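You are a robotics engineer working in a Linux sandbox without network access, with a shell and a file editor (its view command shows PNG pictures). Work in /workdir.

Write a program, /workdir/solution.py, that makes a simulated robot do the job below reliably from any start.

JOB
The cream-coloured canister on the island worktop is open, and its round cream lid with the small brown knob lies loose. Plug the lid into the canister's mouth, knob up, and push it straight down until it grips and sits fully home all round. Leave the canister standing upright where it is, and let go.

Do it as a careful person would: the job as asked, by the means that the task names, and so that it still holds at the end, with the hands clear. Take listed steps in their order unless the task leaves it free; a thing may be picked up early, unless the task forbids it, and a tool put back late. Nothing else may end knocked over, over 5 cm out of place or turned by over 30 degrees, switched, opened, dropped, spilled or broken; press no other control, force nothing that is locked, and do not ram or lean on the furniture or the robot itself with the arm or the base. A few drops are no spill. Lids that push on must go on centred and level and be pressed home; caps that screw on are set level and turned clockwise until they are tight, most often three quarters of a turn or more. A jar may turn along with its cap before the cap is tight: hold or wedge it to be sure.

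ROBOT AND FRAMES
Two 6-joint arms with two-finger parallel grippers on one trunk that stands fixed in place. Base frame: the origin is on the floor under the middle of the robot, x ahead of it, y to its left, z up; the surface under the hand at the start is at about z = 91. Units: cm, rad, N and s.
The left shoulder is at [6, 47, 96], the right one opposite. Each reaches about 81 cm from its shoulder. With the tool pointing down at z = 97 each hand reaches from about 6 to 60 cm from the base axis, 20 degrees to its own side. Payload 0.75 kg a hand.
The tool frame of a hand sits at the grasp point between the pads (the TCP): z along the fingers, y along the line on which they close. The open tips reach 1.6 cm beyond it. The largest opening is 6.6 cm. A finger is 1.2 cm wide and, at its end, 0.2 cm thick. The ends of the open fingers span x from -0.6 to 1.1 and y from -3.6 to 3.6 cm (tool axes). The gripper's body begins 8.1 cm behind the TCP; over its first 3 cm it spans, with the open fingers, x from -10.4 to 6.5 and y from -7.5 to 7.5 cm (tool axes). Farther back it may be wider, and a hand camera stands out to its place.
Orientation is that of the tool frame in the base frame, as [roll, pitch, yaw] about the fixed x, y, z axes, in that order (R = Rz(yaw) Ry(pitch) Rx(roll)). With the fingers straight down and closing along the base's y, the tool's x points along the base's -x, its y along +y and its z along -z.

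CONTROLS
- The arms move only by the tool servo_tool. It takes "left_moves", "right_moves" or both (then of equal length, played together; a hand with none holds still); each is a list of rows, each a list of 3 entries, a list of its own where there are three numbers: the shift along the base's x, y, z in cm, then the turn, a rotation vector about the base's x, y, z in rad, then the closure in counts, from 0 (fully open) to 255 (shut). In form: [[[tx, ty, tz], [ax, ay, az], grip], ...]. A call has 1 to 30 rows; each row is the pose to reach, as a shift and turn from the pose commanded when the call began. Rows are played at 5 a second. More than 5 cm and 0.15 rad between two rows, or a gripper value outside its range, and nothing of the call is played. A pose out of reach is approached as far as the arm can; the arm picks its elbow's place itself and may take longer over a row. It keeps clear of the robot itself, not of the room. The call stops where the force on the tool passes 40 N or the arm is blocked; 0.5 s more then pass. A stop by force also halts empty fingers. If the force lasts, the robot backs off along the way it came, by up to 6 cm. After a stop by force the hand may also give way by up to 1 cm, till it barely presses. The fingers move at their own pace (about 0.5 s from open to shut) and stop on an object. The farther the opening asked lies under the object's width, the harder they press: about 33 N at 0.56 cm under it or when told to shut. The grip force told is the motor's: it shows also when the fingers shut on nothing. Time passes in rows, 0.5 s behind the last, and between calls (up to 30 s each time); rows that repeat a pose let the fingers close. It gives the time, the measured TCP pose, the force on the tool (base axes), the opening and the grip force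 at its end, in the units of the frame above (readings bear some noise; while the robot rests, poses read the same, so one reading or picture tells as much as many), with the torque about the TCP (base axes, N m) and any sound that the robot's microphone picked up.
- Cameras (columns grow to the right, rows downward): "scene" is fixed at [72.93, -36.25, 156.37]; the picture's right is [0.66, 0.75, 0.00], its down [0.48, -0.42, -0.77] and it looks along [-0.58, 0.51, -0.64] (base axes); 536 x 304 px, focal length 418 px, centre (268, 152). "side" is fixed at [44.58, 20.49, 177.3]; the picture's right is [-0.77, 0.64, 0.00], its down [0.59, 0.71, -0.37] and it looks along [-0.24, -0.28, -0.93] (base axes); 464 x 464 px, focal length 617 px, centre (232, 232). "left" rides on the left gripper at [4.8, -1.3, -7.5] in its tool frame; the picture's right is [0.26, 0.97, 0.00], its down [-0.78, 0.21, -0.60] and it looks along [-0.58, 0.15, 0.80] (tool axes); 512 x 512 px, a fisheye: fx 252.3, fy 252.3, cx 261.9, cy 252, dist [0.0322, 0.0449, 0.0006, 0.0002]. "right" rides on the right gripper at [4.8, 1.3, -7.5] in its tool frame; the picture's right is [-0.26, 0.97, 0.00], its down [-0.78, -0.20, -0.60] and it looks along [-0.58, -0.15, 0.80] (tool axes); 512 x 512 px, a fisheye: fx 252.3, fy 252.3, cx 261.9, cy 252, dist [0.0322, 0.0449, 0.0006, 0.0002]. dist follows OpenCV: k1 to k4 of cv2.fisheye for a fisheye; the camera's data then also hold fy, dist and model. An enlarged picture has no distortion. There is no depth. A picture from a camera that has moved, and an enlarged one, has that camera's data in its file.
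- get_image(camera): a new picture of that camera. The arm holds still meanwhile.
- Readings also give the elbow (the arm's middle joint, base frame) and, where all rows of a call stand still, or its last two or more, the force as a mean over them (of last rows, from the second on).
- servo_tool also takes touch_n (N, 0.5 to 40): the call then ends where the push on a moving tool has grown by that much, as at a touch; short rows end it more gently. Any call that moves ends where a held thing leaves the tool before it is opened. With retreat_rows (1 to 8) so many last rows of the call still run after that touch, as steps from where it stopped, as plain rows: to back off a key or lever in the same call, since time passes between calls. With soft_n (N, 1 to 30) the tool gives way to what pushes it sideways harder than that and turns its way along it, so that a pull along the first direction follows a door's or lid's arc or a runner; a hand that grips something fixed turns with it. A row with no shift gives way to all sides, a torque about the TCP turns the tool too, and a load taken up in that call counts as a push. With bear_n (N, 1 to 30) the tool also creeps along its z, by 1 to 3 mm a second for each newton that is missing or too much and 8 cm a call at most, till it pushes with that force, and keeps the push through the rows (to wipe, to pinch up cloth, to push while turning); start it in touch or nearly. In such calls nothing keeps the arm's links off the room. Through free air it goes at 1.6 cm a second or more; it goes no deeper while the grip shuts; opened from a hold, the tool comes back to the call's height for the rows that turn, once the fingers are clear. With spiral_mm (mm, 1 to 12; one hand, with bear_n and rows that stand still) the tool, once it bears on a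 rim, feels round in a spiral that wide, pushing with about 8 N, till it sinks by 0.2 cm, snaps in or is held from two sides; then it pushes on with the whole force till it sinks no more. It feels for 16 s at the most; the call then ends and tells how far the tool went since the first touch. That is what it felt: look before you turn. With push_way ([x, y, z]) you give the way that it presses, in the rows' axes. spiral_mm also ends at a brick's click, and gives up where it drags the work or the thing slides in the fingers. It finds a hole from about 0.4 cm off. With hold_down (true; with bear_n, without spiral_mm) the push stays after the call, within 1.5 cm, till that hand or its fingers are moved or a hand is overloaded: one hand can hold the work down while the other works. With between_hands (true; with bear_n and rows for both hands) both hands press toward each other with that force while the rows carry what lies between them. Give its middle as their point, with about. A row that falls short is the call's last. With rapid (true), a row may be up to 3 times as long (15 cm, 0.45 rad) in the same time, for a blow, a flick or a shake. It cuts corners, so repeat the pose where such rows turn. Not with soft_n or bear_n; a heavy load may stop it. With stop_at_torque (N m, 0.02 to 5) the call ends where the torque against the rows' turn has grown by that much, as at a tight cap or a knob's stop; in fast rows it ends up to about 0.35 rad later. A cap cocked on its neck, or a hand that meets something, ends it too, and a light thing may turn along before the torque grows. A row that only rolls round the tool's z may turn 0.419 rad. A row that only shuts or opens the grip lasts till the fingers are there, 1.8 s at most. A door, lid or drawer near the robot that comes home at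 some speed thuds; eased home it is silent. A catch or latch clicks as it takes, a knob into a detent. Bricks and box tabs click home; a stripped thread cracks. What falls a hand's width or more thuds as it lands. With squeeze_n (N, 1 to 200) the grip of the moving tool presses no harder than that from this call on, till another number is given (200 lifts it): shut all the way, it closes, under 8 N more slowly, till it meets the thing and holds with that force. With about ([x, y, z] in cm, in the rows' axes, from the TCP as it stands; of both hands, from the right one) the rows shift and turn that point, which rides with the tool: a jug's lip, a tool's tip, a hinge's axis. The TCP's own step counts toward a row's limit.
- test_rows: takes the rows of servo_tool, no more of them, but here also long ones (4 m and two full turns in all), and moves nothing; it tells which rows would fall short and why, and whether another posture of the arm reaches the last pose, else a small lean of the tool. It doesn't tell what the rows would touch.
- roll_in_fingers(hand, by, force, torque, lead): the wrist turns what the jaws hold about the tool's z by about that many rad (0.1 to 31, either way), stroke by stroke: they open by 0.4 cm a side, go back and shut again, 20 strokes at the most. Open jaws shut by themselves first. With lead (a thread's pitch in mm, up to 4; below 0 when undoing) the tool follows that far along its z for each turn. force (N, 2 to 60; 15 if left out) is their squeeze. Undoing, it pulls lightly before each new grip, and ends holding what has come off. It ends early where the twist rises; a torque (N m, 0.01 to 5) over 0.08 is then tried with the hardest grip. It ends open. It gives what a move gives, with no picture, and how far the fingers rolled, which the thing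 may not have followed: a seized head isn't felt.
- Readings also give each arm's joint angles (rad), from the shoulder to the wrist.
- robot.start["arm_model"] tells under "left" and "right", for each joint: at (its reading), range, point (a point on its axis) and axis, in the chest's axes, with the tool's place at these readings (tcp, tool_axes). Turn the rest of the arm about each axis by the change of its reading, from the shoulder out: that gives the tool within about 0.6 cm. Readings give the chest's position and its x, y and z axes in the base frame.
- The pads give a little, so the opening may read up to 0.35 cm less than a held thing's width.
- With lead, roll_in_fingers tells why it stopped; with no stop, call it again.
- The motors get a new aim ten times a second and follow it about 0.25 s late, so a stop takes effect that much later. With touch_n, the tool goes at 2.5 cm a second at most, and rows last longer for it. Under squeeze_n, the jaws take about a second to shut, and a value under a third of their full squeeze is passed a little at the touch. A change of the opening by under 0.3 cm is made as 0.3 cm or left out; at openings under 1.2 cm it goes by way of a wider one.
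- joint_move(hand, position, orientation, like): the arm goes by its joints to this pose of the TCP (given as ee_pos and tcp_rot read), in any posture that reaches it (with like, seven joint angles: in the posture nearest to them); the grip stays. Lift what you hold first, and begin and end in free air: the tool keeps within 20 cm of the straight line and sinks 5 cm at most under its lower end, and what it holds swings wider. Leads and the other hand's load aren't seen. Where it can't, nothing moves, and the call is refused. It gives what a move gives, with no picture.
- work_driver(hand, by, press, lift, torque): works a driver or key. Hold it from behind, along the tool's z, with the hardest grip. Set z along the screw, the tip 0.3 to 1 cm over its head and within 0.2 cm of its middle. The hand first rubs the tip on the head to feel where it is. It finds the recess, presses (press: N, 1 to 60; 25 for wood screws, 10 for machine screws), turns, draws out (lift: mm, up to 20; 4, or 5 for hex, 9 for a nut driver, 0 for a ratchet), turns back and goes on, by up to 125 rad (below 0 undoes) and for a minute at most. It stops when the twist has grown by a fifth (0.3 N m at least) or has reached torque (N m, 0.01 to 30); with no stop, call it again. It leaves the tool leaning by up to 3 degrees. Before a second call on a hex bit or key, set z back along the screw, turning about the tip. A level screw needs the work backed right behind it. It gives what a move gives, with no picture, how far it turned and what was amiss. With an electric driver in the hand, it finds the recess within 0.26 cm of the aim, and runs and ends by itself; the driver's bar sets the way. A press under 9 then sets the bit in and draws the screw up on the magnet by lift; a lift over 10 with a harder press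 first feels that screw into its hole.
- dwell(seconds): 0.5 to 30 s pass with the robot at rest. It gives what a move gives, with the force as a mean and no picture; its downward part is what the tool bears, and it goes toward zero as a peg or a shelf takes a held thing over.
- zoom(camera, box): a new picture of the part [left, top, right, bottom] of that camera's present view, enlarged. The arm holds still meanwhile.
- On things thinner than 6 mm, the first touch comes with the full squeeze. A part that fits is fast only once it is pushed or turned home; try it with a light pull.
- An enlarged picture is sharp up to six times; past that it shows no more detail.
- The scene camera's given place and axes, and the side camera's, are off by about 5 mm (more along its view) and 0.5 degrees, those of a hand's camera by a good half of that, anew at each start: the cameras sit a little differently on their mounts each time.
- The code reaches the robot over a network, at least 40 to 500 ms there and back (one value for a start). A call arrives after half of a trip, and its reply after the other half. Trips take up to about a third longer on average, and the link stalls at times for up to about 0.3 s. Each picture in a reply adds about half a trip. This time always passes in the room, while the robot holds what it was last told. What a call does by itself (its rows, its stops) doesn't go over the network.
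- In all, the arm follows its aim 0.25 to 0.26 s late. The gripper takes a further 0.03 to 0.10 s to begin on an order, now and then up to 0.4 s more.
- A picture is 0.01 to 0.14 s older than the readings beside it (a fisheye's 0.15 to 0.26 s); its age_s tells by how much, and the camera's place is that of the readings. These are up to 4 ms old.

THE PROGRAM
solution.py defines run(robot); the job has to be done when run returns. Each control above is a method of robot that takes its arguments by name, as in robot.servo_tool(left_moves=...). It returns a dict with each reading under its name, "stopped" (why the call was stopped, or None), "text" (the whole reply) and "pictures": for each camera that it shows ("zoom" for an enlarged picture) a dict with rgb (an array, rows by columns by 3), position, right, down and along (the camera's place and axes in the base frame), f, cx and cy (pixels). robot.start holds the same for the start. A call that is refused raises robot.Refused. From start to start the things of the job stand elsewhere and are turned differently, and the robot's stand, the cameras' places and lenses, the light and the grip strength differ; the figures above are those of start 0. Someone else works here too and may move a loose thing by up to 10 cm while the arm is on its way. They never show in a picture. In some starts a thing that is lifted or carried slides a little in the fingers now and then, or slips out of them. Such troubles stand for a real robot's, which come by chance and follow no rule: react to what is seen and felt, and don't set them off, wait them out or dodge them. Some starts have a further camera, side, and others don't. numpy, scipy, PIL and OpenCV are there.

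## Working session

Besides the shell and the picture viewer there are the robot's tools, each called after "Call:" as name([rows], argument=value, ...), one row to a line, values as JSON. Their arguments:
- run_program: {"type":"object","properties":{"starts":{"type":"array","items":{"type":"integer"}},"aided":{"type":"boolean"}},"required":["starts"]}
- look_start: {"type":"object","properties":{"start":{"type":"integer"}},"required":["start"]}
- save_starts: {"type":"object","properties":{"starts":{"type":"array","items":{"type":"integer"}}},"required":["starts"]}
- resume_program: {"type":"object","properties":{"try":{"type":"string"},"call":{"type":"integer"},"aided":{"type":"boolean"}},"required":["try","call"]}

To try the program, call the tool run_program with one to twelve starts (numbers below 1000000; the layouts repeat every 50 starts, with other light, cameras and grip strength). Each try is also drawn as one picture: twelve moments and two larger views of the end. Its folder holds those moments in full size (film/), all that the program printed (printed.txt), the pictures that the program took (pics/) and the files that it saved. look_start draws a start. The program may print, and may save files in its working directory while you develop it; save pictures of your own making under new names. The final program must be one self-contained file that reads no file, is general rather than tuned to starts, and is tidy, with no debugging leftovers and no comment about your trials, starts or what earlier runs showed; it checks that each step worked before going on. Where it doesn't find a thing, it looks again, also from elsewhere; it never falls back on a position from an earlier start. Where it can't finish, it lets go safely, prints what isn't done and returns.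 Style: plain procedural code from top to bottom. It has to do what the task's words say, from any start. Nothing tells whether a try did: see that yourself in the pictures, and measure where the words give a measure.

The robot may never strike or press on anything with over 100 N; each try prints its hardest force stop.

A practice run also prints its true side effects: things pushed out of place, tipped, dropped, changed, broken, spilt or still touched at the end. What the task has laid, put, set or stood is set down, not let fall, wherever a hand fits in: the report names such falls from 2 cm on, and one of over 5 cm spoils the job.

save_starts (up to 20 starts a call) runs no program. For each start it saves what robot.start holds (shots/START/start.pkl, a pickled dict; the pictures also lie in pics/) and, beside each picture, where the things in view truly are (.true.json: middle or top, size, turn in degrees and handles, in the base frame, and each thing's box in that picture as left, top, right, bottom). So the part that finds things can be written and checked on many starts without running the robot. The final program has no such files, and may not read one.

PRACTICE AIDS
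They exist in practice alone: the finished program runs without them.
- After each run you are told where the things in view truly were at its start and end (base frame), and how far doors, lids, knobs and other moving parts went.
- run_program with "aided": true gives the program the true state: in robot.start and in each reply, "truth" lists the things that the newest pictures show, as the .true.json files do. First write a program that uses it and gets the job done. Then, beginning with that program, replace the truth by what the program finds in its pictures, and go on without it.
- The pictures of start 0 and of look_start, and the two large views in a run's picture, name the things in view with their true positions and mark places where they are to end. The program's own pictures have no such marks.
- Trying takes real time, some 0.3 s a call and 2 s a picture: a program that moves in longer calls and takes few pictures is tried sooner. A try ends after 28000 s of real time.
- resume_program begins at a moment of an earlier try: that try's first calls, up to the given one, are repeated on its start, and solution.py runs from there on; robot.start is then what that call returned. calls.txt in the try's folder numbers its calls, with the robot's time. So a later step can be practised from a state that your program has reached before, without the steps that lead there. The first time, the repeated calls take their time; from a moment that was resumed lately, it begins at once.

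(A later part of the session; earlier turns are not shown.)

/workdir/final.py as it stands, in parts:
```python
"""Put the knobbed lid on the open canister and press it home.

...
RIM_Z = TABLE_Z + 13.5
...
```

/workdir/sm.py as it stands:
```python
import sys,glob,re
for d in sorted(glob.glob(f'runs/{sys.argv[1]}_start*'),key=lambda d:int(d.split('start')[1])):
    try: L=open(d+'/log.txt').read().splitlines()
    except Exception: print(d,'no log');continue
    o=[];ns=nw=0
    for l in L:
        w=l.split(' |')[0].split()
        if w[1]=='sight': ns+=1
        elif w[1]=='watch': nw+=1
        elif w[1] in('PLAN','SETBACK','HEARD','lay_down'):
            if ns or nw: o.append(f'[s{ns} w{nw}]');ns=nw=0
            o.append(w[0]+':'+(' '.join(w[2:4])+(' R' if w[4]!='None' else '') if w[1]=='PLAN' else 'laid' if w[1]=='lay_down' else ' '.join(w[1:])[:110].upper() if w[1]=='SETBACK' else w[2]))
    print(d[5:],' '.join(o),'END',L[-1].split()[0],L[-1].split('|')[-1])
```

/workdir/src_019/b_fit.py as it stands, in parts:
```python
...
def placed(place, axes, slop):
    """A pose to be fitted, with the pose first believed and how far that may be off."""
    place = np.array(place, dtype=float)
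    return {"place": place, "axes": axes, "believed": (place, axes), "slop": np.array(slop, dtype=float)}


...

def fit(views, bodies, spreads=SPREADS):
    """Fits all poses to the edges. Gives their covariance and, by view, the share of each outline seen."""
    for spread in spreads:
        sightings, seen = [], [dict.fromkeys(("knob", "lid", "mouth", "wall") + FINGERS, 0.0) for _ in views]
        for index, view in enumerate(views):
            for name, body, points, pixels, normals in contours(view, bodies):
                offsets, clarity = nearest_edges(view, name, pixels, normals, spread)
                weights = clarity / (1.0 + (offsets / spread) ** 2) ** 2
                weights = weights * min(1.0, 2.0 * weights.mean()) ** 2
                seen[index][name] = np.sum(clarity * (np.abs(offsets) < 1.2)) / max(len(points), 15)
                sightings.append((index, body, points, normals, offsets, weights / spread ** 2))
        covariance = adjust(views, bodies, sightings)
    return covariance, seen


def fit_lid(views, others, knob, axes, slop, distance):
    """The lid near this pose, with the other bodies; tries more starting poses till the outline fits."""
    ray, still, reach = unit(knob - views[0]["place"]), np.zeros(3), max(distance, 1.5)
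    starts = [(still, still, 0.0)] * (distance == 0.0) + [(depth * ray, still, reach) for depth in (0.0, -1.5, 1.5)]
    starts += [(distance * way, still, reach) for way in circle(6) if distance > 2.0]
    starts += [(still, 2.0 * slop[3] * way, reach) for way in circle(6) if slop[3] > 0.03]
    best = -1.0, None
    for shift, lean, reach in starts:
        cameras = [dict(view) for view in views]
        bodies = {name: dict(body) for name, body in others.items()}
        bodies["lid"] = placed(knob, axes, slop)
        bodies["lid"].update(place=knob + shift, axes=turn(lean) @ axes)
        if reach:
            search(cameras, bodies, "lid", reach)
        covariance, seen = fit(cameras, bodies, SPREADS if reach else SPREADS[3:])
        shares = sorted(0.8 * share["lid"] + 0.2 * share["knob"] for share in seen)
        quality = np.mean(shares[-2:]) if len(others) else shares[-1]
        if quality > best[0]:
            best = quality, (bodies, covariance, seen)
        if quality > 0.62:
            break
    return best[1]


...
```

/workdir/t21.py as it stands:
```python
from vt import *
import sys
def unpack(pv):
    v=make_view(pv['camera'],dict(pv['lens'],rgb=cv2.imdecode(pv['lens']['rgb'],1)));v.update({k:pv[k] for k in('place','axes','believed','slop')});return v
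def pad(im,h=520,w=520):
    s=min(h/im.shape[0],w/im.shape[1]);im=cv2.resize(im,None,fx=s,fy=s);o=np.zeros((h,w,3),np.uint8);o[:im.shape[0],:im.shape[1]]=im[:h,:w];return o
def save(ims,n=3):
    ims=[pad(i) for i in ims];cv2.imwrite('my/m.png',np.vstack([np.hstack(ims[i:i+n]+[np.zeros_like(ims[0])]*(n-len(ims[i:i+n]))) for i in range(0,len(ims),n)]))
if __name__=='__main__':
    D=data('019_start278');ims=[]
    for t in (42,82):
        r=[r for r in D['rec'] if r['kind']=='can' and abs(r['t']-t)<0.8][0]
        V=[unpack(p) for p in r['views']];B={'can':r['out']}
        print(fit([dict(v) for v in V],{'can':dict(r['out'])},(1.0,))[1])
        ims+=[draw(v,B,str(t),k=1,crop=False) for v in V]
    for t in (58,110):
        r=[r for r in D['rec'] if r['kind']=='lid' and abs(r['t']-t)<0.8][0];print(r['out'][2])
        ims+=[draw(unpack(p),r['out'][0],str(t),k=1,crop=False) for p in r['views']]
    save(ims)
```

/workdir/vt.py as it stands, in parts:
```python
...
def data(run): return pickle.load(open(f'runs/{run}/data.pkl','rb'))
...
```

```bash
cd /workdir && sed -i 's/\[:110\]/[:22]/' sm.py; python3 sm.py 020 | cut -c1-400; echo; grep -v "rise\|fit_can\|spot_lid" runs/020_start267/log.txt | awk '$1>120' | cut -c1-135 | head -90
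```

```text
020_start251 4:left 52 [s4 w31] 177:snap END 193  L[40.5, -3.9, 105.3]/0 C[40.5, -3.9]/0
020_start253 6:right 52 [s4 w8] 102:snap END 121  L[39.1, -14.3, 105.3]/0 C[39.1, -14.3]/0
020_start258 5:right 46 [s5 w8] 100:snap END 115  L[34.1, -16.0, 105.3]/0 C[34.1, -16.0]/0
020_start259 4:left 34 R [s4 w0] 49:laid 58:right 52 [s4 w0] 82:SETBACK A MOVE WAS STO 91:right 46 [s5 w0] 120:SETBACK A MOVE WAS STO 132:right 46 [s4 w0] 153:SETBACK A MOVE WAS STO 164:right 46 [s4 w8] 232:snap END 245  L[51.1, -6.6, 105.3]/0 C[51.1, -6.6]/0
020_start263 4:left 40 R [s4 w0] 31:SETBACK A MOVE WAS STO 41:right 52 [s6 w7] 112:snap END 126  L[47.3, -18.7, 105.3]/0 C[47.3, -18.7]/0
020_start265 11:right 52 [s7 w0] 50:SETBACK A MOVE WAS STO 59:right 52 [s4 w0] 80:SETBACK A MOVE WAS STO 89:right 46 [s7 w8] 169:snap END 184  L[29.8, -19.9, 105.3]/0 C[29.8, -19.9]/0
020_start266 6:left 40 R [s4 w0] 68:laid 81:right 40 [s5 w7] 183:snap END 201  L[46.6, -19.9, 105.3]/0 C[46.6, -19.9]/0
020_start267 4:left 40 R [s4 w0] 51:laid 60:right 52 [s6 w0] 93:SETBACK A MOVE WAS STO 104:right 46 [s6 w0] 134:SETBACK A MOVE WAS STO 145:right 40 [s1 w0] 158:SETBACK THE LID HAS BE 166:right 46 [s4 w19] 270:snap [s0 w2] 291:right 40 [s4 w0] 319:pop [s0 w27] 430:snap END 456  L[38.9, -18.3, 105.3]/0 C[38.9, -18.3]/0
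020_start268 6:left 40 R [s8 w0] 82:laid 93:right 52 [s4 w11] 206:snap END 223  L[47.4, -9.3, 105.3]/0 C[47.4, -9.3]/0
020_start273 6:left 52 [s4 w6] 101:snap END 120  L[31.7, -9.3, 105.3]/0 C[31.7, -9.3]/0
020_start277 5:left 40 R [s4 w0] 54:laid 64:right 46 [s5 w7] 140:snap END 154  L[41.9, -10.3, 105.3]/0 C[41.9, -10.3]/0
020_start278 4:left 46 [s4 w8] 73:snap END 98  L[39.8, -3.1, 105.3]/0 C[39.8, -3.1]/0

123  sight [ 0.07 -0.23 -0.05] 99/91/0/0 fing 0.87 | L[41.4, 8.0, 93.2]/0 C[39.0, -17.8]/0
127  sight [0.06 0.13 0.16] 99/80/0/0 fing 0.87 | L[41.4, 8.0, 93.2]/0 C[39.0, -17.8]/0
130  sight [-0.06  0.02  0.06] 99/90/0/0 fing 0.87 | L[41.4, 8.0, 93.2]/0 C[39.0, -17.8]/0
132 set_grip right [41.78, 7.03, 95.43] F [4.8, 11.1, 7.0] w 1.98  | L[41.5, 7.9, 93.2]/0 C[39.0, -17.8]/0
137 set_grip right [40.1, 4.07, 108.75] F [-2.6, -5.1, -3.0] w 3.4  | L[38.2, 6.2, 93.2]/0 C[39.0, -17.8]/0
141 set_grip right [40.09, 4.13, 110.21] F [-2.5, -3.9, -8.5] w 6.6  | L[38.2, 6.2, 93.2]/0 C[39.0, -17.8]/0
142 let_go right [36.56, 1.15, 117.01] F [0.3, -1.0, -9.1] w 6.6  | L[38.2, 6.2, 93.2]/0 C[39.0, -17.8]/0
145 PLAN right 40 None 237 | L[38.2, 6.2, 93.2]/0 C[39.0, -17.8]/0
152 approach right [34.99, 4.69, 102.11] F [1.3, 5.2, 6.7] w 6.6  | L[38.2, 6.2, 93.2]/0 C[39.0, -17.8]/0
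153  sight [ 4.5   1.33 -7.61] 54/64/0/0 fing 0.87 | L[38.2, 6.2, 93.2]/0 C[39.0, -17.8]/0
158 SETBACK the lid has been moved ['fetch', 'grasp', 'g', 'sight_lid'] | L[38.2, 6.2, 93.2]/0 C[39.0, -17.8]/0
166 PLAN right 46 None 239 | L[38.2, 6.2, 93.2]/0 C[39.0, -17.8]/0
173 approach right [34.4, 5.63, 101.8] F [0.3, 4.2, 7.2] w 6.6  | L[38.2, 6.2, 93.2]/0 C[39.0, -17.8]/0
174  sight [ 3.82 -0.57 -6.39] 87/80/0/0 fing 0.87 | L[38.2, 6.2, 93.2]/0 C[39.0, -17.8]/0
177  sight [ 2.01  1.09 -3.11] 99/54/0/0 fing 0.87 | L[38.2, 6.2, 93.2]/0 C[39.0, -17.8]/0
181  sight [ 0.71  0.49 -0.87] 99/69/0/0 fing 0.87 | L[38.2, 6.2, 93.2]/0 C[39.0, -17.8]/0
183  sight [ 0.03  0.05 -0.  ] 99/64/0/0 fing 0.87 | L[38.2, 6.2, 93.2]/0 C[39.0, -17.8]/0
185 set_grip right [38.34, 5.23, 95.43] F [-6.0, -12.4, -0.9] w 1.96  | L[38.2, 6.2, 93.2]/0 C[39.0, -17.8]/0
206 carry_over right [38.24, -17.08, 113.3] F [-7.9, -9.4, -8.9] w 1.96  | L[38.4, -16.5, 110.9]/2 C[39.0, -17.8]/0
207  watch gap 4.23 off 1.42 lean 1.4 err [0.03 0.05 0.03] 47/96/98/57 50/77/98/94 | L[38.4, -16.5, 110.9]/2 C[39.0, -17.8]/0
212  watch gap 2.96 off 0.06 lean 0.7 err [ 0.06 -0.1   0.06] 47/73/98/59 46/77/98/94 | L[38.9, -17.7, 109.6]/1 C[39.0, -17.8]/0
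216  watch gap 1.37 off 0.25 lean 1.2 err [ 0.09 -0.02  0.07] 54/69/98/74 46/74/98/93 | L[38.7, -17.8, 108.0]/1 C[39.0, -17.8]/0
218  watch gap 1.47 off 0.06 lean 0.4 err [ 0.02 -0.05  0.17] 52/73/96/59 46/75/98/93 | L[39.0, -17.7, 108.0]/1 C[39.0, -17.8]/0
221  watch gap 0.36 off 0.23 lean 0.2 err [-0.21  0.21 -0.04] 52/72/0/57 46/66/85/98 | L[39.0, -17.9, 107.1]/1 C[39.0, -17.8]/0
226  watch gap 0.65 off 0.17 lean 0.3 err [-0.35  0.3  -0.05] 52/70/0/65 49/62/0/98 | L[39.2, -18.0, 107.4]/2 C[39.0, -17.8]/0
230  watch gap 0.61 off 0.17 lean 0.3 err [-0.38  0.33 -0.09] 52/69/0/65 49/61/0/98 | L[39.2, -18.1, 107.4]/2 C[39.0, -17.8]/0
234  watch gap 0.64 off 0.07 lean 1.4 err [-0.4   0.4  -0.06] 42/88/0/70 47/62/2/98 | L[39.4, -18.1, 107.4]/2 C[39.0, -17.8]/0
237  watch gap 0.03 off 0.06 lean 0.8 err [-0.37  0.41 -0.07] 42/86/0/72 47/60/0/98 | L[39.3, -18.2, 106.8]/1 C[39.0, -17.8]/0
239  watch gap -0.03 off 0.09 lean 0.1 err [-0.39  0.39 -0.03] 42/86/0/73 47/60/0/98 | L[39.4, -18.1, 106.7]/0 C[39.0, -17.8]/0
242  watch gap -0.13 off 0.14 lean 2.2 err [-0.39  0.47 -0.03] 42/86/0/74 47/60/0/98 | L[39.5, -18.2, 106.6]/2 C[39.0, -17.8]/0
245  watch gap -0.06 off 0.07 lean 2.4 err [-0.31  0.38  0.03] 42/86/0/74 46/61/0/98 | L[39.3, -18.4, 106.6]/2 C[39.0, -17.9]/0
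247  watch gap -0.15 off 0.08 lean 3.6 err [-0.37  0.44  0.05] 42/87/0/73 50/59/0/97 | L[39.4, -18.4, 106.5]/4 C[39.0, -17.9]/0
252  watch gap 1.52 off 0.65 lean 4.9 err [0.02 0.05 0.02] 46/90/98/65 50/69/98/98 | L[39.5, -18.2, 108.2]/5 C[38.8, -18.1]/0
257  watch gap 1.97 off 0.09 lean 0.8 err [-0.01 -0.01 -0.03] 49/90/98/68 48/75/98/98 | L[38.9, -18.1, 108.7]/1 C[38.8, -18.1]/0
259  watch gap 0.96 off 0.08 lean 0.6 err [0.01 0.08 0.06] 51/88/99/68 49/76/98/98 | L[38.7, -18.2, 107.6]/0 C[38.8, -18.1]/0
262  watch gap 0.38 off 0.06 lean 0.4 err [-0.08  0.13  0.18] 46/84/99/63 51/61/0/98 | L[38.9, -18.3, 106.9]/0 C[38.8, -18.1]/0
265  watch gap -0.17 off 0.09 lean 1.3 err [ 0.05 -0.13  0.23] 56/76/0/73 51/55/0/98 | L[38.8, -18.1, 106.3]/0 C[38.8, -18.1]/0
267  watch gap -0.71 off 0.29 lean 1.1 err [-0.13  0.12  0.19] 56/74/0/63 48/57/0/98 | L[38.7, -18.1, 105.8]/0 C[38.8, -18.1]/0
270 HEARD snap  ft | L[38.8, -18.0, 105.3]/0 C[38.8, -18.1]/0
272 set_grip right [38.68, -18.69, 107.58] F [1.8, -0.5, -2.2] w 3.45 snap | L[38.8, -18.1, 105.3]/0 C[38.8, -18.1]/0
277 set_grip right [38.8, -18.61, 108.6] F [1.1, -0.4, -4.5] w 6.55 snap | L[38.8, -18.1, 105.3]/0 C[38.8, -18.1]/0
278 let_go right [34.92, -21.69, 115.08] F [1.5, 1.2, -8.4] w 6.55 snap | L[38.8, -18.1, 105.3]/0 C[38.8, -18.1]/0
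278 press_home right [34.92, -21.69, 115.08] F [1.5, 1.2, -8.4] w 6.55 snap | L[38.8, -18.1, 105.3]/0 C[38.8, -18.1]/0
279  watch gap -1.27 off 0.51 lean 0.9 err [-0.34  0.33  0.13] 94/78/0/82 88/72/0/98 | L[38.8, -18.1, 105.3]/0 C[38.8, -18.1]/0
291  watch gap -2.16 off 0.46 lean 0.2 err [-0.34  0.32 -0.76] 95/74/8/66 92/73/0/98 | L[38.8, -18.1, 105.3]/0 C[38.8, -18.1]/0
291 PLAN right 40 None 195 | L[38.8, -18.1, 105.3]/0 C[38.8, -18.1]/0
301 approach right [35.16, -18.85, 113.3] F [-4.8, -3.6, 0.6] w 6.55 snap | L[38.8, -18.1, 105.3]/0 C[38.8, -18.1]/0
302  sight [ 3.21  0.21 -5.85] 86/63/0/0 fing 0.87 | L[38.8, -18.1, 105.3]/0 C[38.8, -18.1]/0
308  sight [ 1.81  0.94 -3.27] 95/51/0/0 fing 0.87 | L[38.8, -18.1, 105.3]/0 C[38.8, -18.1]/0
313  sight [ 0.58  0.27 -0.86] 47/68/0/0 fing 0.87 | L[38.8, -18.1, 105.3]/0 C[38.8, -18.1]/0
315  sight [ 0.   -0.08  0.08] 70/55/0/0 fing 0.87 | L[38.8, -18.1, 105.3]/0 C[38.8, -18.1]/0
318 set_grip right [38.65, -18.63, 107.42] F [-1.3, 0.3, 6.0] w 1.98  | L[38.8, -18.1, 105.3]/0 C[38.8, -18.1]/0
319 HEARD pop  ft | L[38.9, -18.2, 110.3]/1 C[38.7, -18.1]/0
337 carry_over right [38.17, -17.33, 114.04] F [-8.6, -9.0, -11.8] w 1.98  | L[38.3, -16.9, 111.7]/1 C[38.7, -18.1]/0
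338  watch gap 5.08 off 1.34 lean 0.5 err [ 0.04  0.08 -0.02] 41/89/98/58 49/77/98/98 | L[38.3, -16.9, 111.8]/1 C[38.7, -18.1]/0
344  watch gap 3.17 off 0.10 lean 0.7 err [-0.04  0.09  0.07] 47/93/98/58 47/79/98/98 | L[38.7, -18.1, 109.8]/1 C[38.7, -18.1]/0
346  watch gap 1.59 off 0.10 lean 1.6 err [ 0.01 -0.    0.09] 47/73/95/59 46/74/98/98 | L[38.7, -18.2, 108.2]/1 C[38.7, -18.1]/0
349  watch gap 1.11 off 0.10 lean 0.2 err [-0.    0.03  0.11] 51/74/98/59 46/78/98/98 | L[38.6, -18.1, 107.7]/1 C[38.7, -18.1]/0
352  watch gap 0.46 off 0.06 lean 1.1 err [-0.07  0.11  0.16] 46/87/99/57 51/59/0/98 | L[38.8, -18.2, 107.0]/1 C[38.7, -18.1]/0
355  watch gap -0.01 off 0.34 lean 0.1 err [-0.17  0.2   0.09] 51/80/0/57 47/53/0/98 | L[38.6, -18.1, 106.6]/1 C[38.7, -18.1]/0
358  watch gap 1.68 off 0.20 lean 0.6 err [-0.04 -0.03 -0.02] 42/91/98/58 45/79/98/98 | L[38.6, -18.0, 108.4]/1 C[38.7, -18.2]/0
361  watch gap 1.07 off 0.14 lean 0.6 err [-0.04 -0.01  0.07] 37/90/99/58 46/78/98/98 | L[38.6, -18.1, 107.7]/1 C[38.7, -18.2]/0
364  watch gap 1.24 off 0.07 lean 0.8 err [0.04 0.02 0.04] 47/90/98/58 49/77/98/98 | L[38.7, -18.2, 107.9]/1 C[38.7, -18.2]/0
367  watch gap 0.66 off 0.13 lean 0.8 err [-0.05  0.03  0.06] 46/88/99/59 46/73/98/98 | L[38.6, -18.2, 107.3]/1 C[38.7, -18.2]/0
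370  watch gap 0.75 off 0.01 lean 0.8 err [-0.03 -0.01  0.05] 42/88/99/60 49/70/97/98 | L[38.7, -18.2, 107.4]/1 C[38.7, -18.2]/0
373  watch gap 0.16 off 0.24 lean 0.8 err [-0.14  0.06  0.16] 51/80/0/59 45/49/0/98 | L[38.6, -18.2, 106.7]/1 C[38.7, -18.2]/0
377  watch gap -0.29 off 0.59 lean 1.1 err [-0.44  0.44  0.21] 42/79/0/81 48/52/0/60 | L[38.7, -18.2, 106.2]/1 C[38.7, -18.2]/0
382  watch gap 1.73 off 0.03 lean 0.7 err [-0.1   0.11  0.13] 37/90/89/58 46/78/4/98 | L[38.8, -18.3, 108.3]/1 C[38.7, -18.2]/0
385  watch gap 0.97 off 0.17 lean 1.0 err [0.01 0.03 0.07] 42/89/99/60 46/72/98/98 | L[38.7, -18.4, 107.6]/1 C[38.7, -18.2]/0
389  watch gap 0.97 off 0.25 lean 1.1 err [-0.02  0.02  0.07] 42/89/98/58 51/75/98/98 | L[38.9, -18.1, 107.6]/1 C[38.7, -18.2]/0
394  watch gap 0.95 off 0.06 lean 1.0 err [ 0.02 -0.04  0.05] 42/90/99/58 48/76/98/98 | L[38.6, -18.2, 107.6]/1 C[38.7, -18.2]/0
396  watch gap 0.55 off 0.16 lean 1.4 err [-0.1   0.11  0.35] 33/77/0/65 47/57/3/98 | L[38.6, -18.3, 106.9]/1 C[38.7, -18.2]/0
401  watch gap 0.56 off 0.25 lean 0.6 err [-0.13  0.16  0.16] 37/86/99/57 48/62/21/98 | L[38.6, -18.3, 107.1]/1 C[38.7, -18.2]/0
406  watch gap 0.80 off 0.01 lean 0.8 err [-0.1   0.08  0.1 ] 42/91/99/57 47/66/92/98 | L[38.8, -18.3, 107.4]/1 C[38.7, -18.2]/0
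408  watch gap 0.62 off 0.19 lean 0.4 err [0.03 0.01 0.42] 42/85/0/69 47/57/0/98 | L[38.6, -18.4, 106.9]/1 C[38.7, -18.2]/0
411  watch gap 0.71 off 0.13 lean 0.6 err [-0.02 -0.03  0.41] 47/85/0/68 47/53/6/98 | L[38.8, -18.1, 107.0]/1 C[38.7, -18.2]/0
414  watch gap 0.47 off 0.37 lean 0.6 err [-0.23  0.22  0.27] 42/83/99/63 47/54/0/98 | L[38.6, -18.3, 106.9]/1 C[38.7, -18.2]/0
419  watch gap 0.79 off 0.05 lean 0.5 err [-0.11  0.14  0.19] 42/90/99/58 46/61/2/98 | L[38.8, -18.4, 107.3]/1 C[38.7, -18.2]/0
422  watch gap 0.32 off 0.07 lean 0.8 err [-0.15  0.11  0.42] 42/81/0/58 47/52/0/98 | L[38.8, -18.3, 106.6]/1 C[38.7, -18.2]/0
424  watch gap -0.13 off 0.06 lean 0.9 err [-0.15  0.1   0.37] 42/79/0/61 48/53/0/98 | L[38.8, -18.3, 106.2]/1 C[38.7, -18.2]/0
426  watch gap -0.59 off 0.05 lean 0.8 err [-0.13  0.01  0.41] 46/75/0/59 49/52/0/98 | L[38.9, -18.3, 105.7]/1 C[38.8, -18.3]/0
430 HEARD snap  ft | L[39.0, -18.3, 105.3]/1 C[38.9, -18.3]/0
433 set_grip right [38.83, -18.83, 107.66] F [-1.2, -0.2, -1.4] w 3.47 snap | L[38.9, -18.3, 105.3]/0 C[38.9, -18.3]/0
437 set_grip right [39.01, -18.87, 108.49] F [-0.6, -1.8, -3.5] w 6.58 snap | L[38.9, -18.3, 105.3]/0 C[38.9, -18.3]/0
438 let_go right [35.88, -21.7, 115.23] F [0.4, 0.8, -8.5] w 6.58 snap | L[38.9, -18.3, 105.3]/0 C[38.9, -18.3]/0
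438 press_home right [35.88, -21.7, 115.23] F [0.4, 0.8, -8.5] w 6.58 snap | L[38.9, -18.3, 105.3]/0 C[38.9, -18.3]/0
439  watch gap -1.04 off 0.13 lean 0.2 err [-0.1   0.1   0.36] 95/79/0/58 85/75/0/92 | L[38.9, -18.3, 105.3]/0 C[38.9, -18.3]/0
451  watch gap -2.10 off 0.22 lean 0.2 err [-0.17  0.15 -0.7 ] 99/76/4/60 88/72/0/93 | L[38.9, -18.3, 105.3]/0 C[38.9, -18.3]/0
```

```bash
cd /workdir && grep watch runs/020_start251/log.txt | cut -c1-125; cat > t28.py <<'E'
from t21 import *
import multiprocessing as mp,sys
cv2.setNumThreads(1)
_ne=nearest_edges
# (can slop, camera shift slop, camera turn slop, wall weight, anchor)
SET=eval(sys.argv[1])
src=open('src/b_fit.py').read();a=src.index('def fit(');b=src.index('def fit_lid(')
exec(src[a:b].replace('offsets, weights / spread ** 2','offsets, weights / spread ** 2 * (WW[0] if name=="wall" else 1)'))
WW=[1]
def one(run):
    D=data(run);out=[];seq=[]
    for r in D['rec']:
        if r['kind']=='lid' and r['others']:
            if r['args'][3]>0: seq.append([])
            if seq and r['args'][3]!=2.0: seq[-1].append(r)
    for S in [s for s in seq if len(s)>3][:2]:
        VV=[[unpack(p) for p in r['views']] for r in S]
        for drop in (0,1):
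            if drop and (len(VV[0])<2 or VV[0][-1]['camera']!='side'): continue
            for si,(cs,ps,ts,ww,anchor) in enumerate(SET):
                WW[0]=ww;can=S[0]['others']['can']['place'];home=can
                for r,V in zip(S,VV):
                    V=[dict(v,slop=np.array([ps]*3+[ts]*3)) for v in V if not(drop and v['camera']=='side')]
                    c=placed(home if anchor else can,np.eye(3),[cs,cs,0,0,0,0]);c['place']=can
                    B,_,seen=fit_lid(V,{'can':c},r['out'][0]['lid']['place'],r['out'][0]['lid']['axes'],r['args'][2],0.0)
                    can=B['can']['place'];l=B['lid'];m=max(s['mouth'] for s in seen)
                    T=r['truth'];e=l['place']-1.65*l['axes'][:,2]-can-(np.array(T['lid']['centre'])-np.r_[T['canister']['centre'][:2],RIM_Z])
                    if m>0.7: home=can
                    out.append((si,any(v['camera']=='side' for v in V),run,r['t'],T['lid']['centre'][2]-106.7,np.hypot(*e[:2]),e[2],np.mean([max(s['mouth'],s['wall']) for s in seen])))
    return out
if __name__=='__main__':
    runs=[d[5:-9] for d in sorted(glob.glob('runs/0[12][0679]_start*/data.pkl')) if d[5:8] in('016','017','019','020')]
    with mp.Pool(2) as P: R=sum(P.map(one,runs,1),[])
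    for si,s in enumerate(SET):
        for side in (1,0):
            A=np.array([r[4:] for r in R if r[0]==si and r[1]==side and -0.8<r[4]<0.9]);H=np.array([r[4:] for r in R if r[0]==si and r[1]==side and r[4]<-1.3])
            print(s,'side' if side else 'none',len(A),'xy',np.percentile(A[:,1],[50,90,97,100]).round(2),'z',np.percentile(A[:,2],[1,50,90,100]).round(2),'home xy %.2f z %.2f..%.2f'%(H[:,1].max(),H[:,2].min(),H[:,2].max()),'share %.2f'%min(A[:,3].min(),H[:,3].min()))
E
time OMP_NUM_THREADS=1 python3 t28.py "[(.4,.08,.003,1,0),(.1,.03,.001,1,1),(.1,.03,.001,.1,1),(.05,.02,.0005,.1,1)]"
```

```text
45  watch gap 4.19 off 0.47 lean 1.0 err [-0.    0.06  0.09] 25/91/96/89 45/60/83/73 | L[40.8, -4.2, 110.8]/1 C[40.6, -3.7]/0
48  watch gap 2.33 off 0.22 lean 1.0 err [0.04 0.   0.03] 24/89/95/89 46/59/82/64 | L[40.8, -3.8, 109.0]/1 C[40.6, -3.7]/0
50  watch gap 1.51 off 0.28 lean 1.0 err [-0.03  0.04  0.01] 33/91/96/90 45/61/99/71 | L[40.4, -3.8, 108.2]/1 C[40.6, -3.7]/0
53  watch gap 1.51 off 0.09 lean 1.1 err [ 0.01 -0.01  0.01] 28/94/95/89 46/59/99/65 | L[40.6, -3.6, 108.2]/1 C[40.6, -3.7]/0
56  watch gap 0.58 off 0.15 lean 1.2 err [-0.05  0.    0.08] 29/91/95/91 30/36/0/68 | L[40.6, -3.6, 107.2]/1 C[40.6, -3.7]/0
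62  watch gap 1.10 off 0.19 lean 0.9 err [-0.05 -0.05  0.1 ] 37/91/95/90 45/57/98/62 | L[40.8, -3.7, 107.7]/1 C[40.6, -3.7]/0
67  watch gap 1.44 off 0.20 lean 1.3 err [-0.01 -0.    0.04] 23/90/92/91 46/58/98/64 | L[40.8, -3.7, 108.1]/1 C[40.6, -3.7]/0
70  watch gap 1.35 off 0.22 lean 1.7 err [-0.01 -0.04  0.05] 33/92/91/90 47/56/98/63 | L[40.8, -3.6, 108.0]/2 C[40.6, -3.7]/0
74  watch gap 1.38 off 0.03 lean 0.1 err [ 0.   -0.06  0.08] 28/90/95/90 43/59/99/68 | L[40.6, -3.6, 108.0]/0 C[40.6, -3.7]/0
76  watch gap 0.55 off 0.27 lean 0.3 err [-0.05 -0.    0.15] 37/87/91/91 40/56/98/67 | L[40.4, -3.8, 107.1]/0 C[40.6, -3.7]/0
82  watch gap 0.70 off 0.11 lean 0.5 err [-0.09 -0.12  0.2 ] 37/88/96/89 36/38/4/61 | L[40.7, -3.7, 107.2]/0 C[40.6, -3.7]/0
88  watch gap 0.38 off 0.11 lean 0.8 err [-0.11 -0.07  0.18] 35/89/96/86 43/37/0/63 | L[40.8, -3.6, 106.9]/1 C[40.6, -3.7]/0
94  watch gap 0.65 off 0.13 lean 0.8 err [-0.14 -0.18  0.15] 37/89/93/89 39/39/24/61 | L[40.6, -3.6, 107.2]/1 C[40.6, -3.7]/0
101  watch gap 0.73 off 0.12 lean 1.1 err [-0.12 -0.18  0.13] 37/89/95/85 37/38/6/62 | L[40.6, -3.5, 107.3]/1 C[40.6, -3.7]/0
105  watch gap 0.89 off 0.04 lean 1.0 err [-0.15 -0.15  0.19] 37/89/97/85 35/43/7/63 | L[40.7, -3.6, 107.4]/1 C[40.6, -3.7]/0
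109  watch gap 0.62 off 0.06 lean 0.9 err [-0.13 -0.19  0.22] 33/89/95/80 45/38/0/62 | L[40.7, -3.6, 107.1]/1 C[40.6, -3.7]/0
112  watch gap 0.28 off 0.32 lean 0.6 err [0.07 0.19 0.28] 48/57/1/85 47/38/0/70 | L[40.8, -3.7, 106.7]/1 C[40.6, -3.7]/0
117  watch gap 1.80 off 0.28 lean 1.2 err [0.03 0.06 0.3 ] 9/89/7/87 47/59/95/65 | L[40.8, -3.6, 108.2]/1 C[40.6, -3.7]/0
119  watch gap 1.15 off 0.08 lean 0.1 err [-0.01  0.07  0.25] 33/89/2/78 46/56/98/68 | L[40.6, -3.7, 107.6]/0 C[40.6, -3.7]/0
122  watch gap 0.38 off 0.17 lean 0.9 err [0.13 0.27 0.28] 39/60/2/84 49/43/0/87 | L[40.4, -3.8, 106.8]/1 C[40.6, -3.7]/0
127  watch gap 0.65 off 0.13 lean 0.9 err [-0.    0.08  0.35] 14/73/1/85 20/55/65/68 | L[40.5, -3.9, 107.0]/0 C[40.6, -3.7]/0
133  watch gap 0.91 off 0.11 lean 0.7 err [-0.05 -0.04  0.41] 23/89/0/81 16/39/0/59 | L[40.6, -3.6, 107.2]/1 C[40.6, -3.7]/0
140  watch gap 1.02 off 0.19 lean 0.7 err [0.06 0.07 0.32] 28/88/0/78 38/58/98/69 | L[40.4, -3.7, 107.4]/1 C[40.6, -3.7]/0
142  watch gap 0.97 off 0.04 lean 0.5 err [0.01 0.05 0.37] 32/88/2/77 36/57/98/61 | L[40.6, -3.8, 107.3]/1 C[40.6, -3.7]/0
146  watch gap -0.06 off 0.40 lean 0.7 err [0.13 0.27 0.34] 7/56/0/88 43/39/0/85 | L[40.6, -3.6, 106.3]/1 C[40.6, -3.7]/0
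151  watch gap 1.83 off 0.16 lean 1.1 err [0.06 0.17 0.33] 23/88/4/78 41/60/93/66 | L[40.7, -3.7, 108.2]/1 C[40.6, -3.6]/0
154  watch gap 0.76 off 0.15 lean 1.6 err [0.08 0.16 0.46] 23/71/1/88 24/53/95/71 | L[40.4, -3.8, 107.0]/1 C[40.6, -3.6]/0
161  watch gap 0.66 off 0.05 lean 0.2 err [0.02 0.14 0.36] 18/79/2/81 11/35/0/66 | L[40.6, -3.7, 107.0]/1 C[40.6, -3.6]/0
166  watch gap 0.01 off 0.22 lean 0.7 err [0.18 0.33 0.41] 32/56/0/85 47/37/0/77 | L[40.5, -3.7, 106.3]/1 C[40.6, -3.6]/0
170  watch gap -0.44 off 0.28 lean 0.3 err [0.19 0.37 0.36] 18/58/0/86 42/38/0/83 | L[40.5, -3.7, 105.9]/0 C[40.6, -3.6]/0
174  watch gap -0.87 off 0.21 lean 0.4 err [0.13 0.29 0.33] 36/53/0/76 43/38/0/84 | L[40.5, -3.9, 105.5]/0 C[40.5, -3.8]/0
187  watch gap -1.12 off 0.27 lean 0.1 err [0.15 0.23 0.28] 56/60/0/87 91/56/0/96 | L[40.5, -3.9, 105.3]/0 C[40.5, -3.9]/0
Still running in the background as job /tmp/bash_jobs.1000/f73d0cda8f72 (pid 5606).
```

```bash
cd /workdir; ls /tmp/bash_jobs.1000/f73d0cda8f72; tail -12 /tmp/bash_jobs.1000/f73d0cda8f72/stdout; cat src/a_head.py
```

```text
pid
rc
stderr
stdout
waiter
166  watch gap 0.01 off 0.22 lean 0.7 err [0.18 0.33 0.41] 32/56/0/85 47/37/0/77 | L[40.5, -3.7, 106.3]/1 C[40.6, -3.6]/0
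170  watch gap -0.44 off 0.28 lean 0.3 err [0.19 0.37 0.36] 18/58/0/86 42/38/0/83 | L[40.5, -3.7, 105.9]/0 C[40.6, -3.6]/0
174  watch gap -0.87 off 0.21 lean 0.4 err [0.13 0.29 0.33] 36/53/0/76 43/38/0/84 | L[40.5, -3.9, 105.5]/0 C[40.5, -3.8]/0
187  watch gap -1.12 off 0.27 lean 0.1 err [0.15 0.23 0.28] 56/60/0/87 91/56/0/96 | L[40.5, -3.9, 105.3]/0 C[40.5, -3.9]/0
(0.4, 0.08, 0.003, 1, 0) side 100 xy [0.06 0.1  0.12 0.14] z [-0.12  0.05  0.14  0.23] home xy 0.13 z -0.16..0.14 share 0.59
(0.4, 0.08, 0.003, 1, 0) none 241 xy [0.07 0.22 0.46 0.61] z [-0.25  0.06  0.29  0.52] home xy 0.48 z -0.27..0.43 share 0.45
(0.1, 0.03, 0.001, 1, 1) side 100 xy [0.06 0.09 0.11 0.16] z [-0.16  0.05  0.18  0.34] home xy 0.16 z -0.11..0.27 share 0.57
(0.1, 0.03, 0.001, 1, 1) none 241 xy [0.07 0.29 0.54 0.63] z [-0.27  0.07  0.39  0.57] home xy 0.64 z -0.23..0.53 share 0.38
(0.1, 0.03, 0.001, 0.1, 1) side 100 xy [0.06 0.09 0.11 0.16] z [-0.16  0.05  0.18  0.34] home xy 0.16 z -0.11..0.27 share 0.57
(0.1, 0.03, 0.001, 0.1, 1) none 241 xy [0.07 0.29 0.54 0.63] z [-0.27  0.07  0.39  0.57] home xy 0.64 z -0.23..0.53 share 0.38
(0.05, 0.02, 0.0005, 0.1, 1) side 100 xy [0.06 0.1  0.14 0.19] z [-0.26  0.04  0.19  0.36] home xy 0.28 z -0.19..0.23 share 0.33
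(0.05, 0.02, 0.0005, 0.1, 1) none 241 xy [0.08 0.28 0.43 0.76] z [-0.28  0.05  0.39  0.58] home xy 0.67 z -0.24..0.54 share 0.09
"""Put the knobbed lid on the open canister and press it home.

Lengths are in cm and angles in rad, in the robot's base frame, unless said otherwise.
"""
import cv2
import numpy as np
from scipy import ndimage
from scipy.spatial.transform import Rotation

UP = np.array([0.0, 0.0, 1.0])
OTHER = {"left": "right", "right": "left"}

# The things. Profiles are (radius, height) pairs, with heights from the middle of the knob.
TABLE_Z = 91.0
RIM_Z = TABLE_Z + 13.5
CAN_RADIUS = 5.3
MOUTH_RADIUS = 5.2
LID_RADIUS = 5.6
KNOB_HEIGHT = 3.85          # middle of the knob over the lower edge of the lid's skirt
SEAT_DEPTH = 1.4            # the skirt reaches so far under the rim when the lid is home
HOME_Z = RIM_Z + KNOB_HEIGHT - SEAT_DEPTH
LID_PROFILE = np.array([[5.51, -3.85], [5.55, -3.67], [5.51, -2.28], [5.41, -2.09], [4.96, -1.71], [3.0, -1.39],
                        [0.5, -1.25]])
KNOB_PROFILE = np.array([[0.5, -0.6], [1.03, -0.23], [1.07, -0.04], [1.02, 0.29], [0.69, 0.54], [0.1, 0.56]])

# The arms.
JOINTS = [0, 1, 3, 4, 5, 6]                          # the joints that turn
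JOINT_PLAY = np.array([3, 19, 8, 1, 3, 1]) * 1e-3    # half of the friction's dead band
KNOB_IN_TOOL = np.array([0.4, 0.0, 0.8])             # where the pads hold the knob
ARM_LENGTH, MAX_SPAN = 60.6, 57.5                    # from shoulder to wrist: stretched, and as used
MIN_BEND = 0.2                                       # of the wrist
TRAVEL_Z = RIM_Z + KNOB_HEIGHT + 5.0                 # a held lid clears the canister, even askew
TILTS = np.radians([28, 34, 40, 46, 52, 58, 64])     # of the fingers, from straight down
BEST_TILT = np.radians(40)
SWINGS = np.radians([0, -15, 15, -30, 30, -45, 45])  # of the fingers, from straight out of the shoulder
RELAY_COST = 2.5                                     # of passing the lid from hand to hand by way of the worktop
OPEN, AJAR, SHUT = 0, 122, 255
FINGERS = ("one finger", "other finger")
FINGER_CORNERS = np.array([[-1.23, 3.58, -2.0], [-0.02, 3.26, 1.47], [0.97, 3.29, 1.53], [1.54, 4.7, -1.5]])

# The cameras. A slop tells how far a pose may be off: three shifts, then three turns.
FIXED_CAMERA_SLOP = [0.5, 0.5, 0.5, 0.01, 0.01, 0.01]
HAND_CAMERA_SLOP = [1.0, 1.0, 1.0, 0.06, 0.06, 0.06]
SPREADS = (8.0, 6.0, 5.0, 4.0, 3.0, 2.2, 1.6, 1.2, 1.0, 1.0, 1.0)    # edges are sought so many pixels off
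CELL = 0.35                                                          # of the map on which things are sought
MAP = np.dstack(np.meshgrid(np.arange(10.0, 90.0, CELL), np.arange(-60.0, 55.0, CELL), indexing="ij"))

# The job is given up after so many rounds, or after so many searches that found nothing.
ROUNDS, VAIN_SEARCHES = 14, 3


class Setback(Exception):
    """A step did not work; the job goes on from a fresh look."""


def turn(vector):
    return Rotation.from_rotvec(vector).as_matrix()


def turn_between(start, goal):
    return Rotation.from_matrix(goal @ start.T).as_rotvec()


def unit(vectors):
    return vectors / (np.linalg.norm(vectors, axis=-1, keepdims=True) + 1e-12)
```

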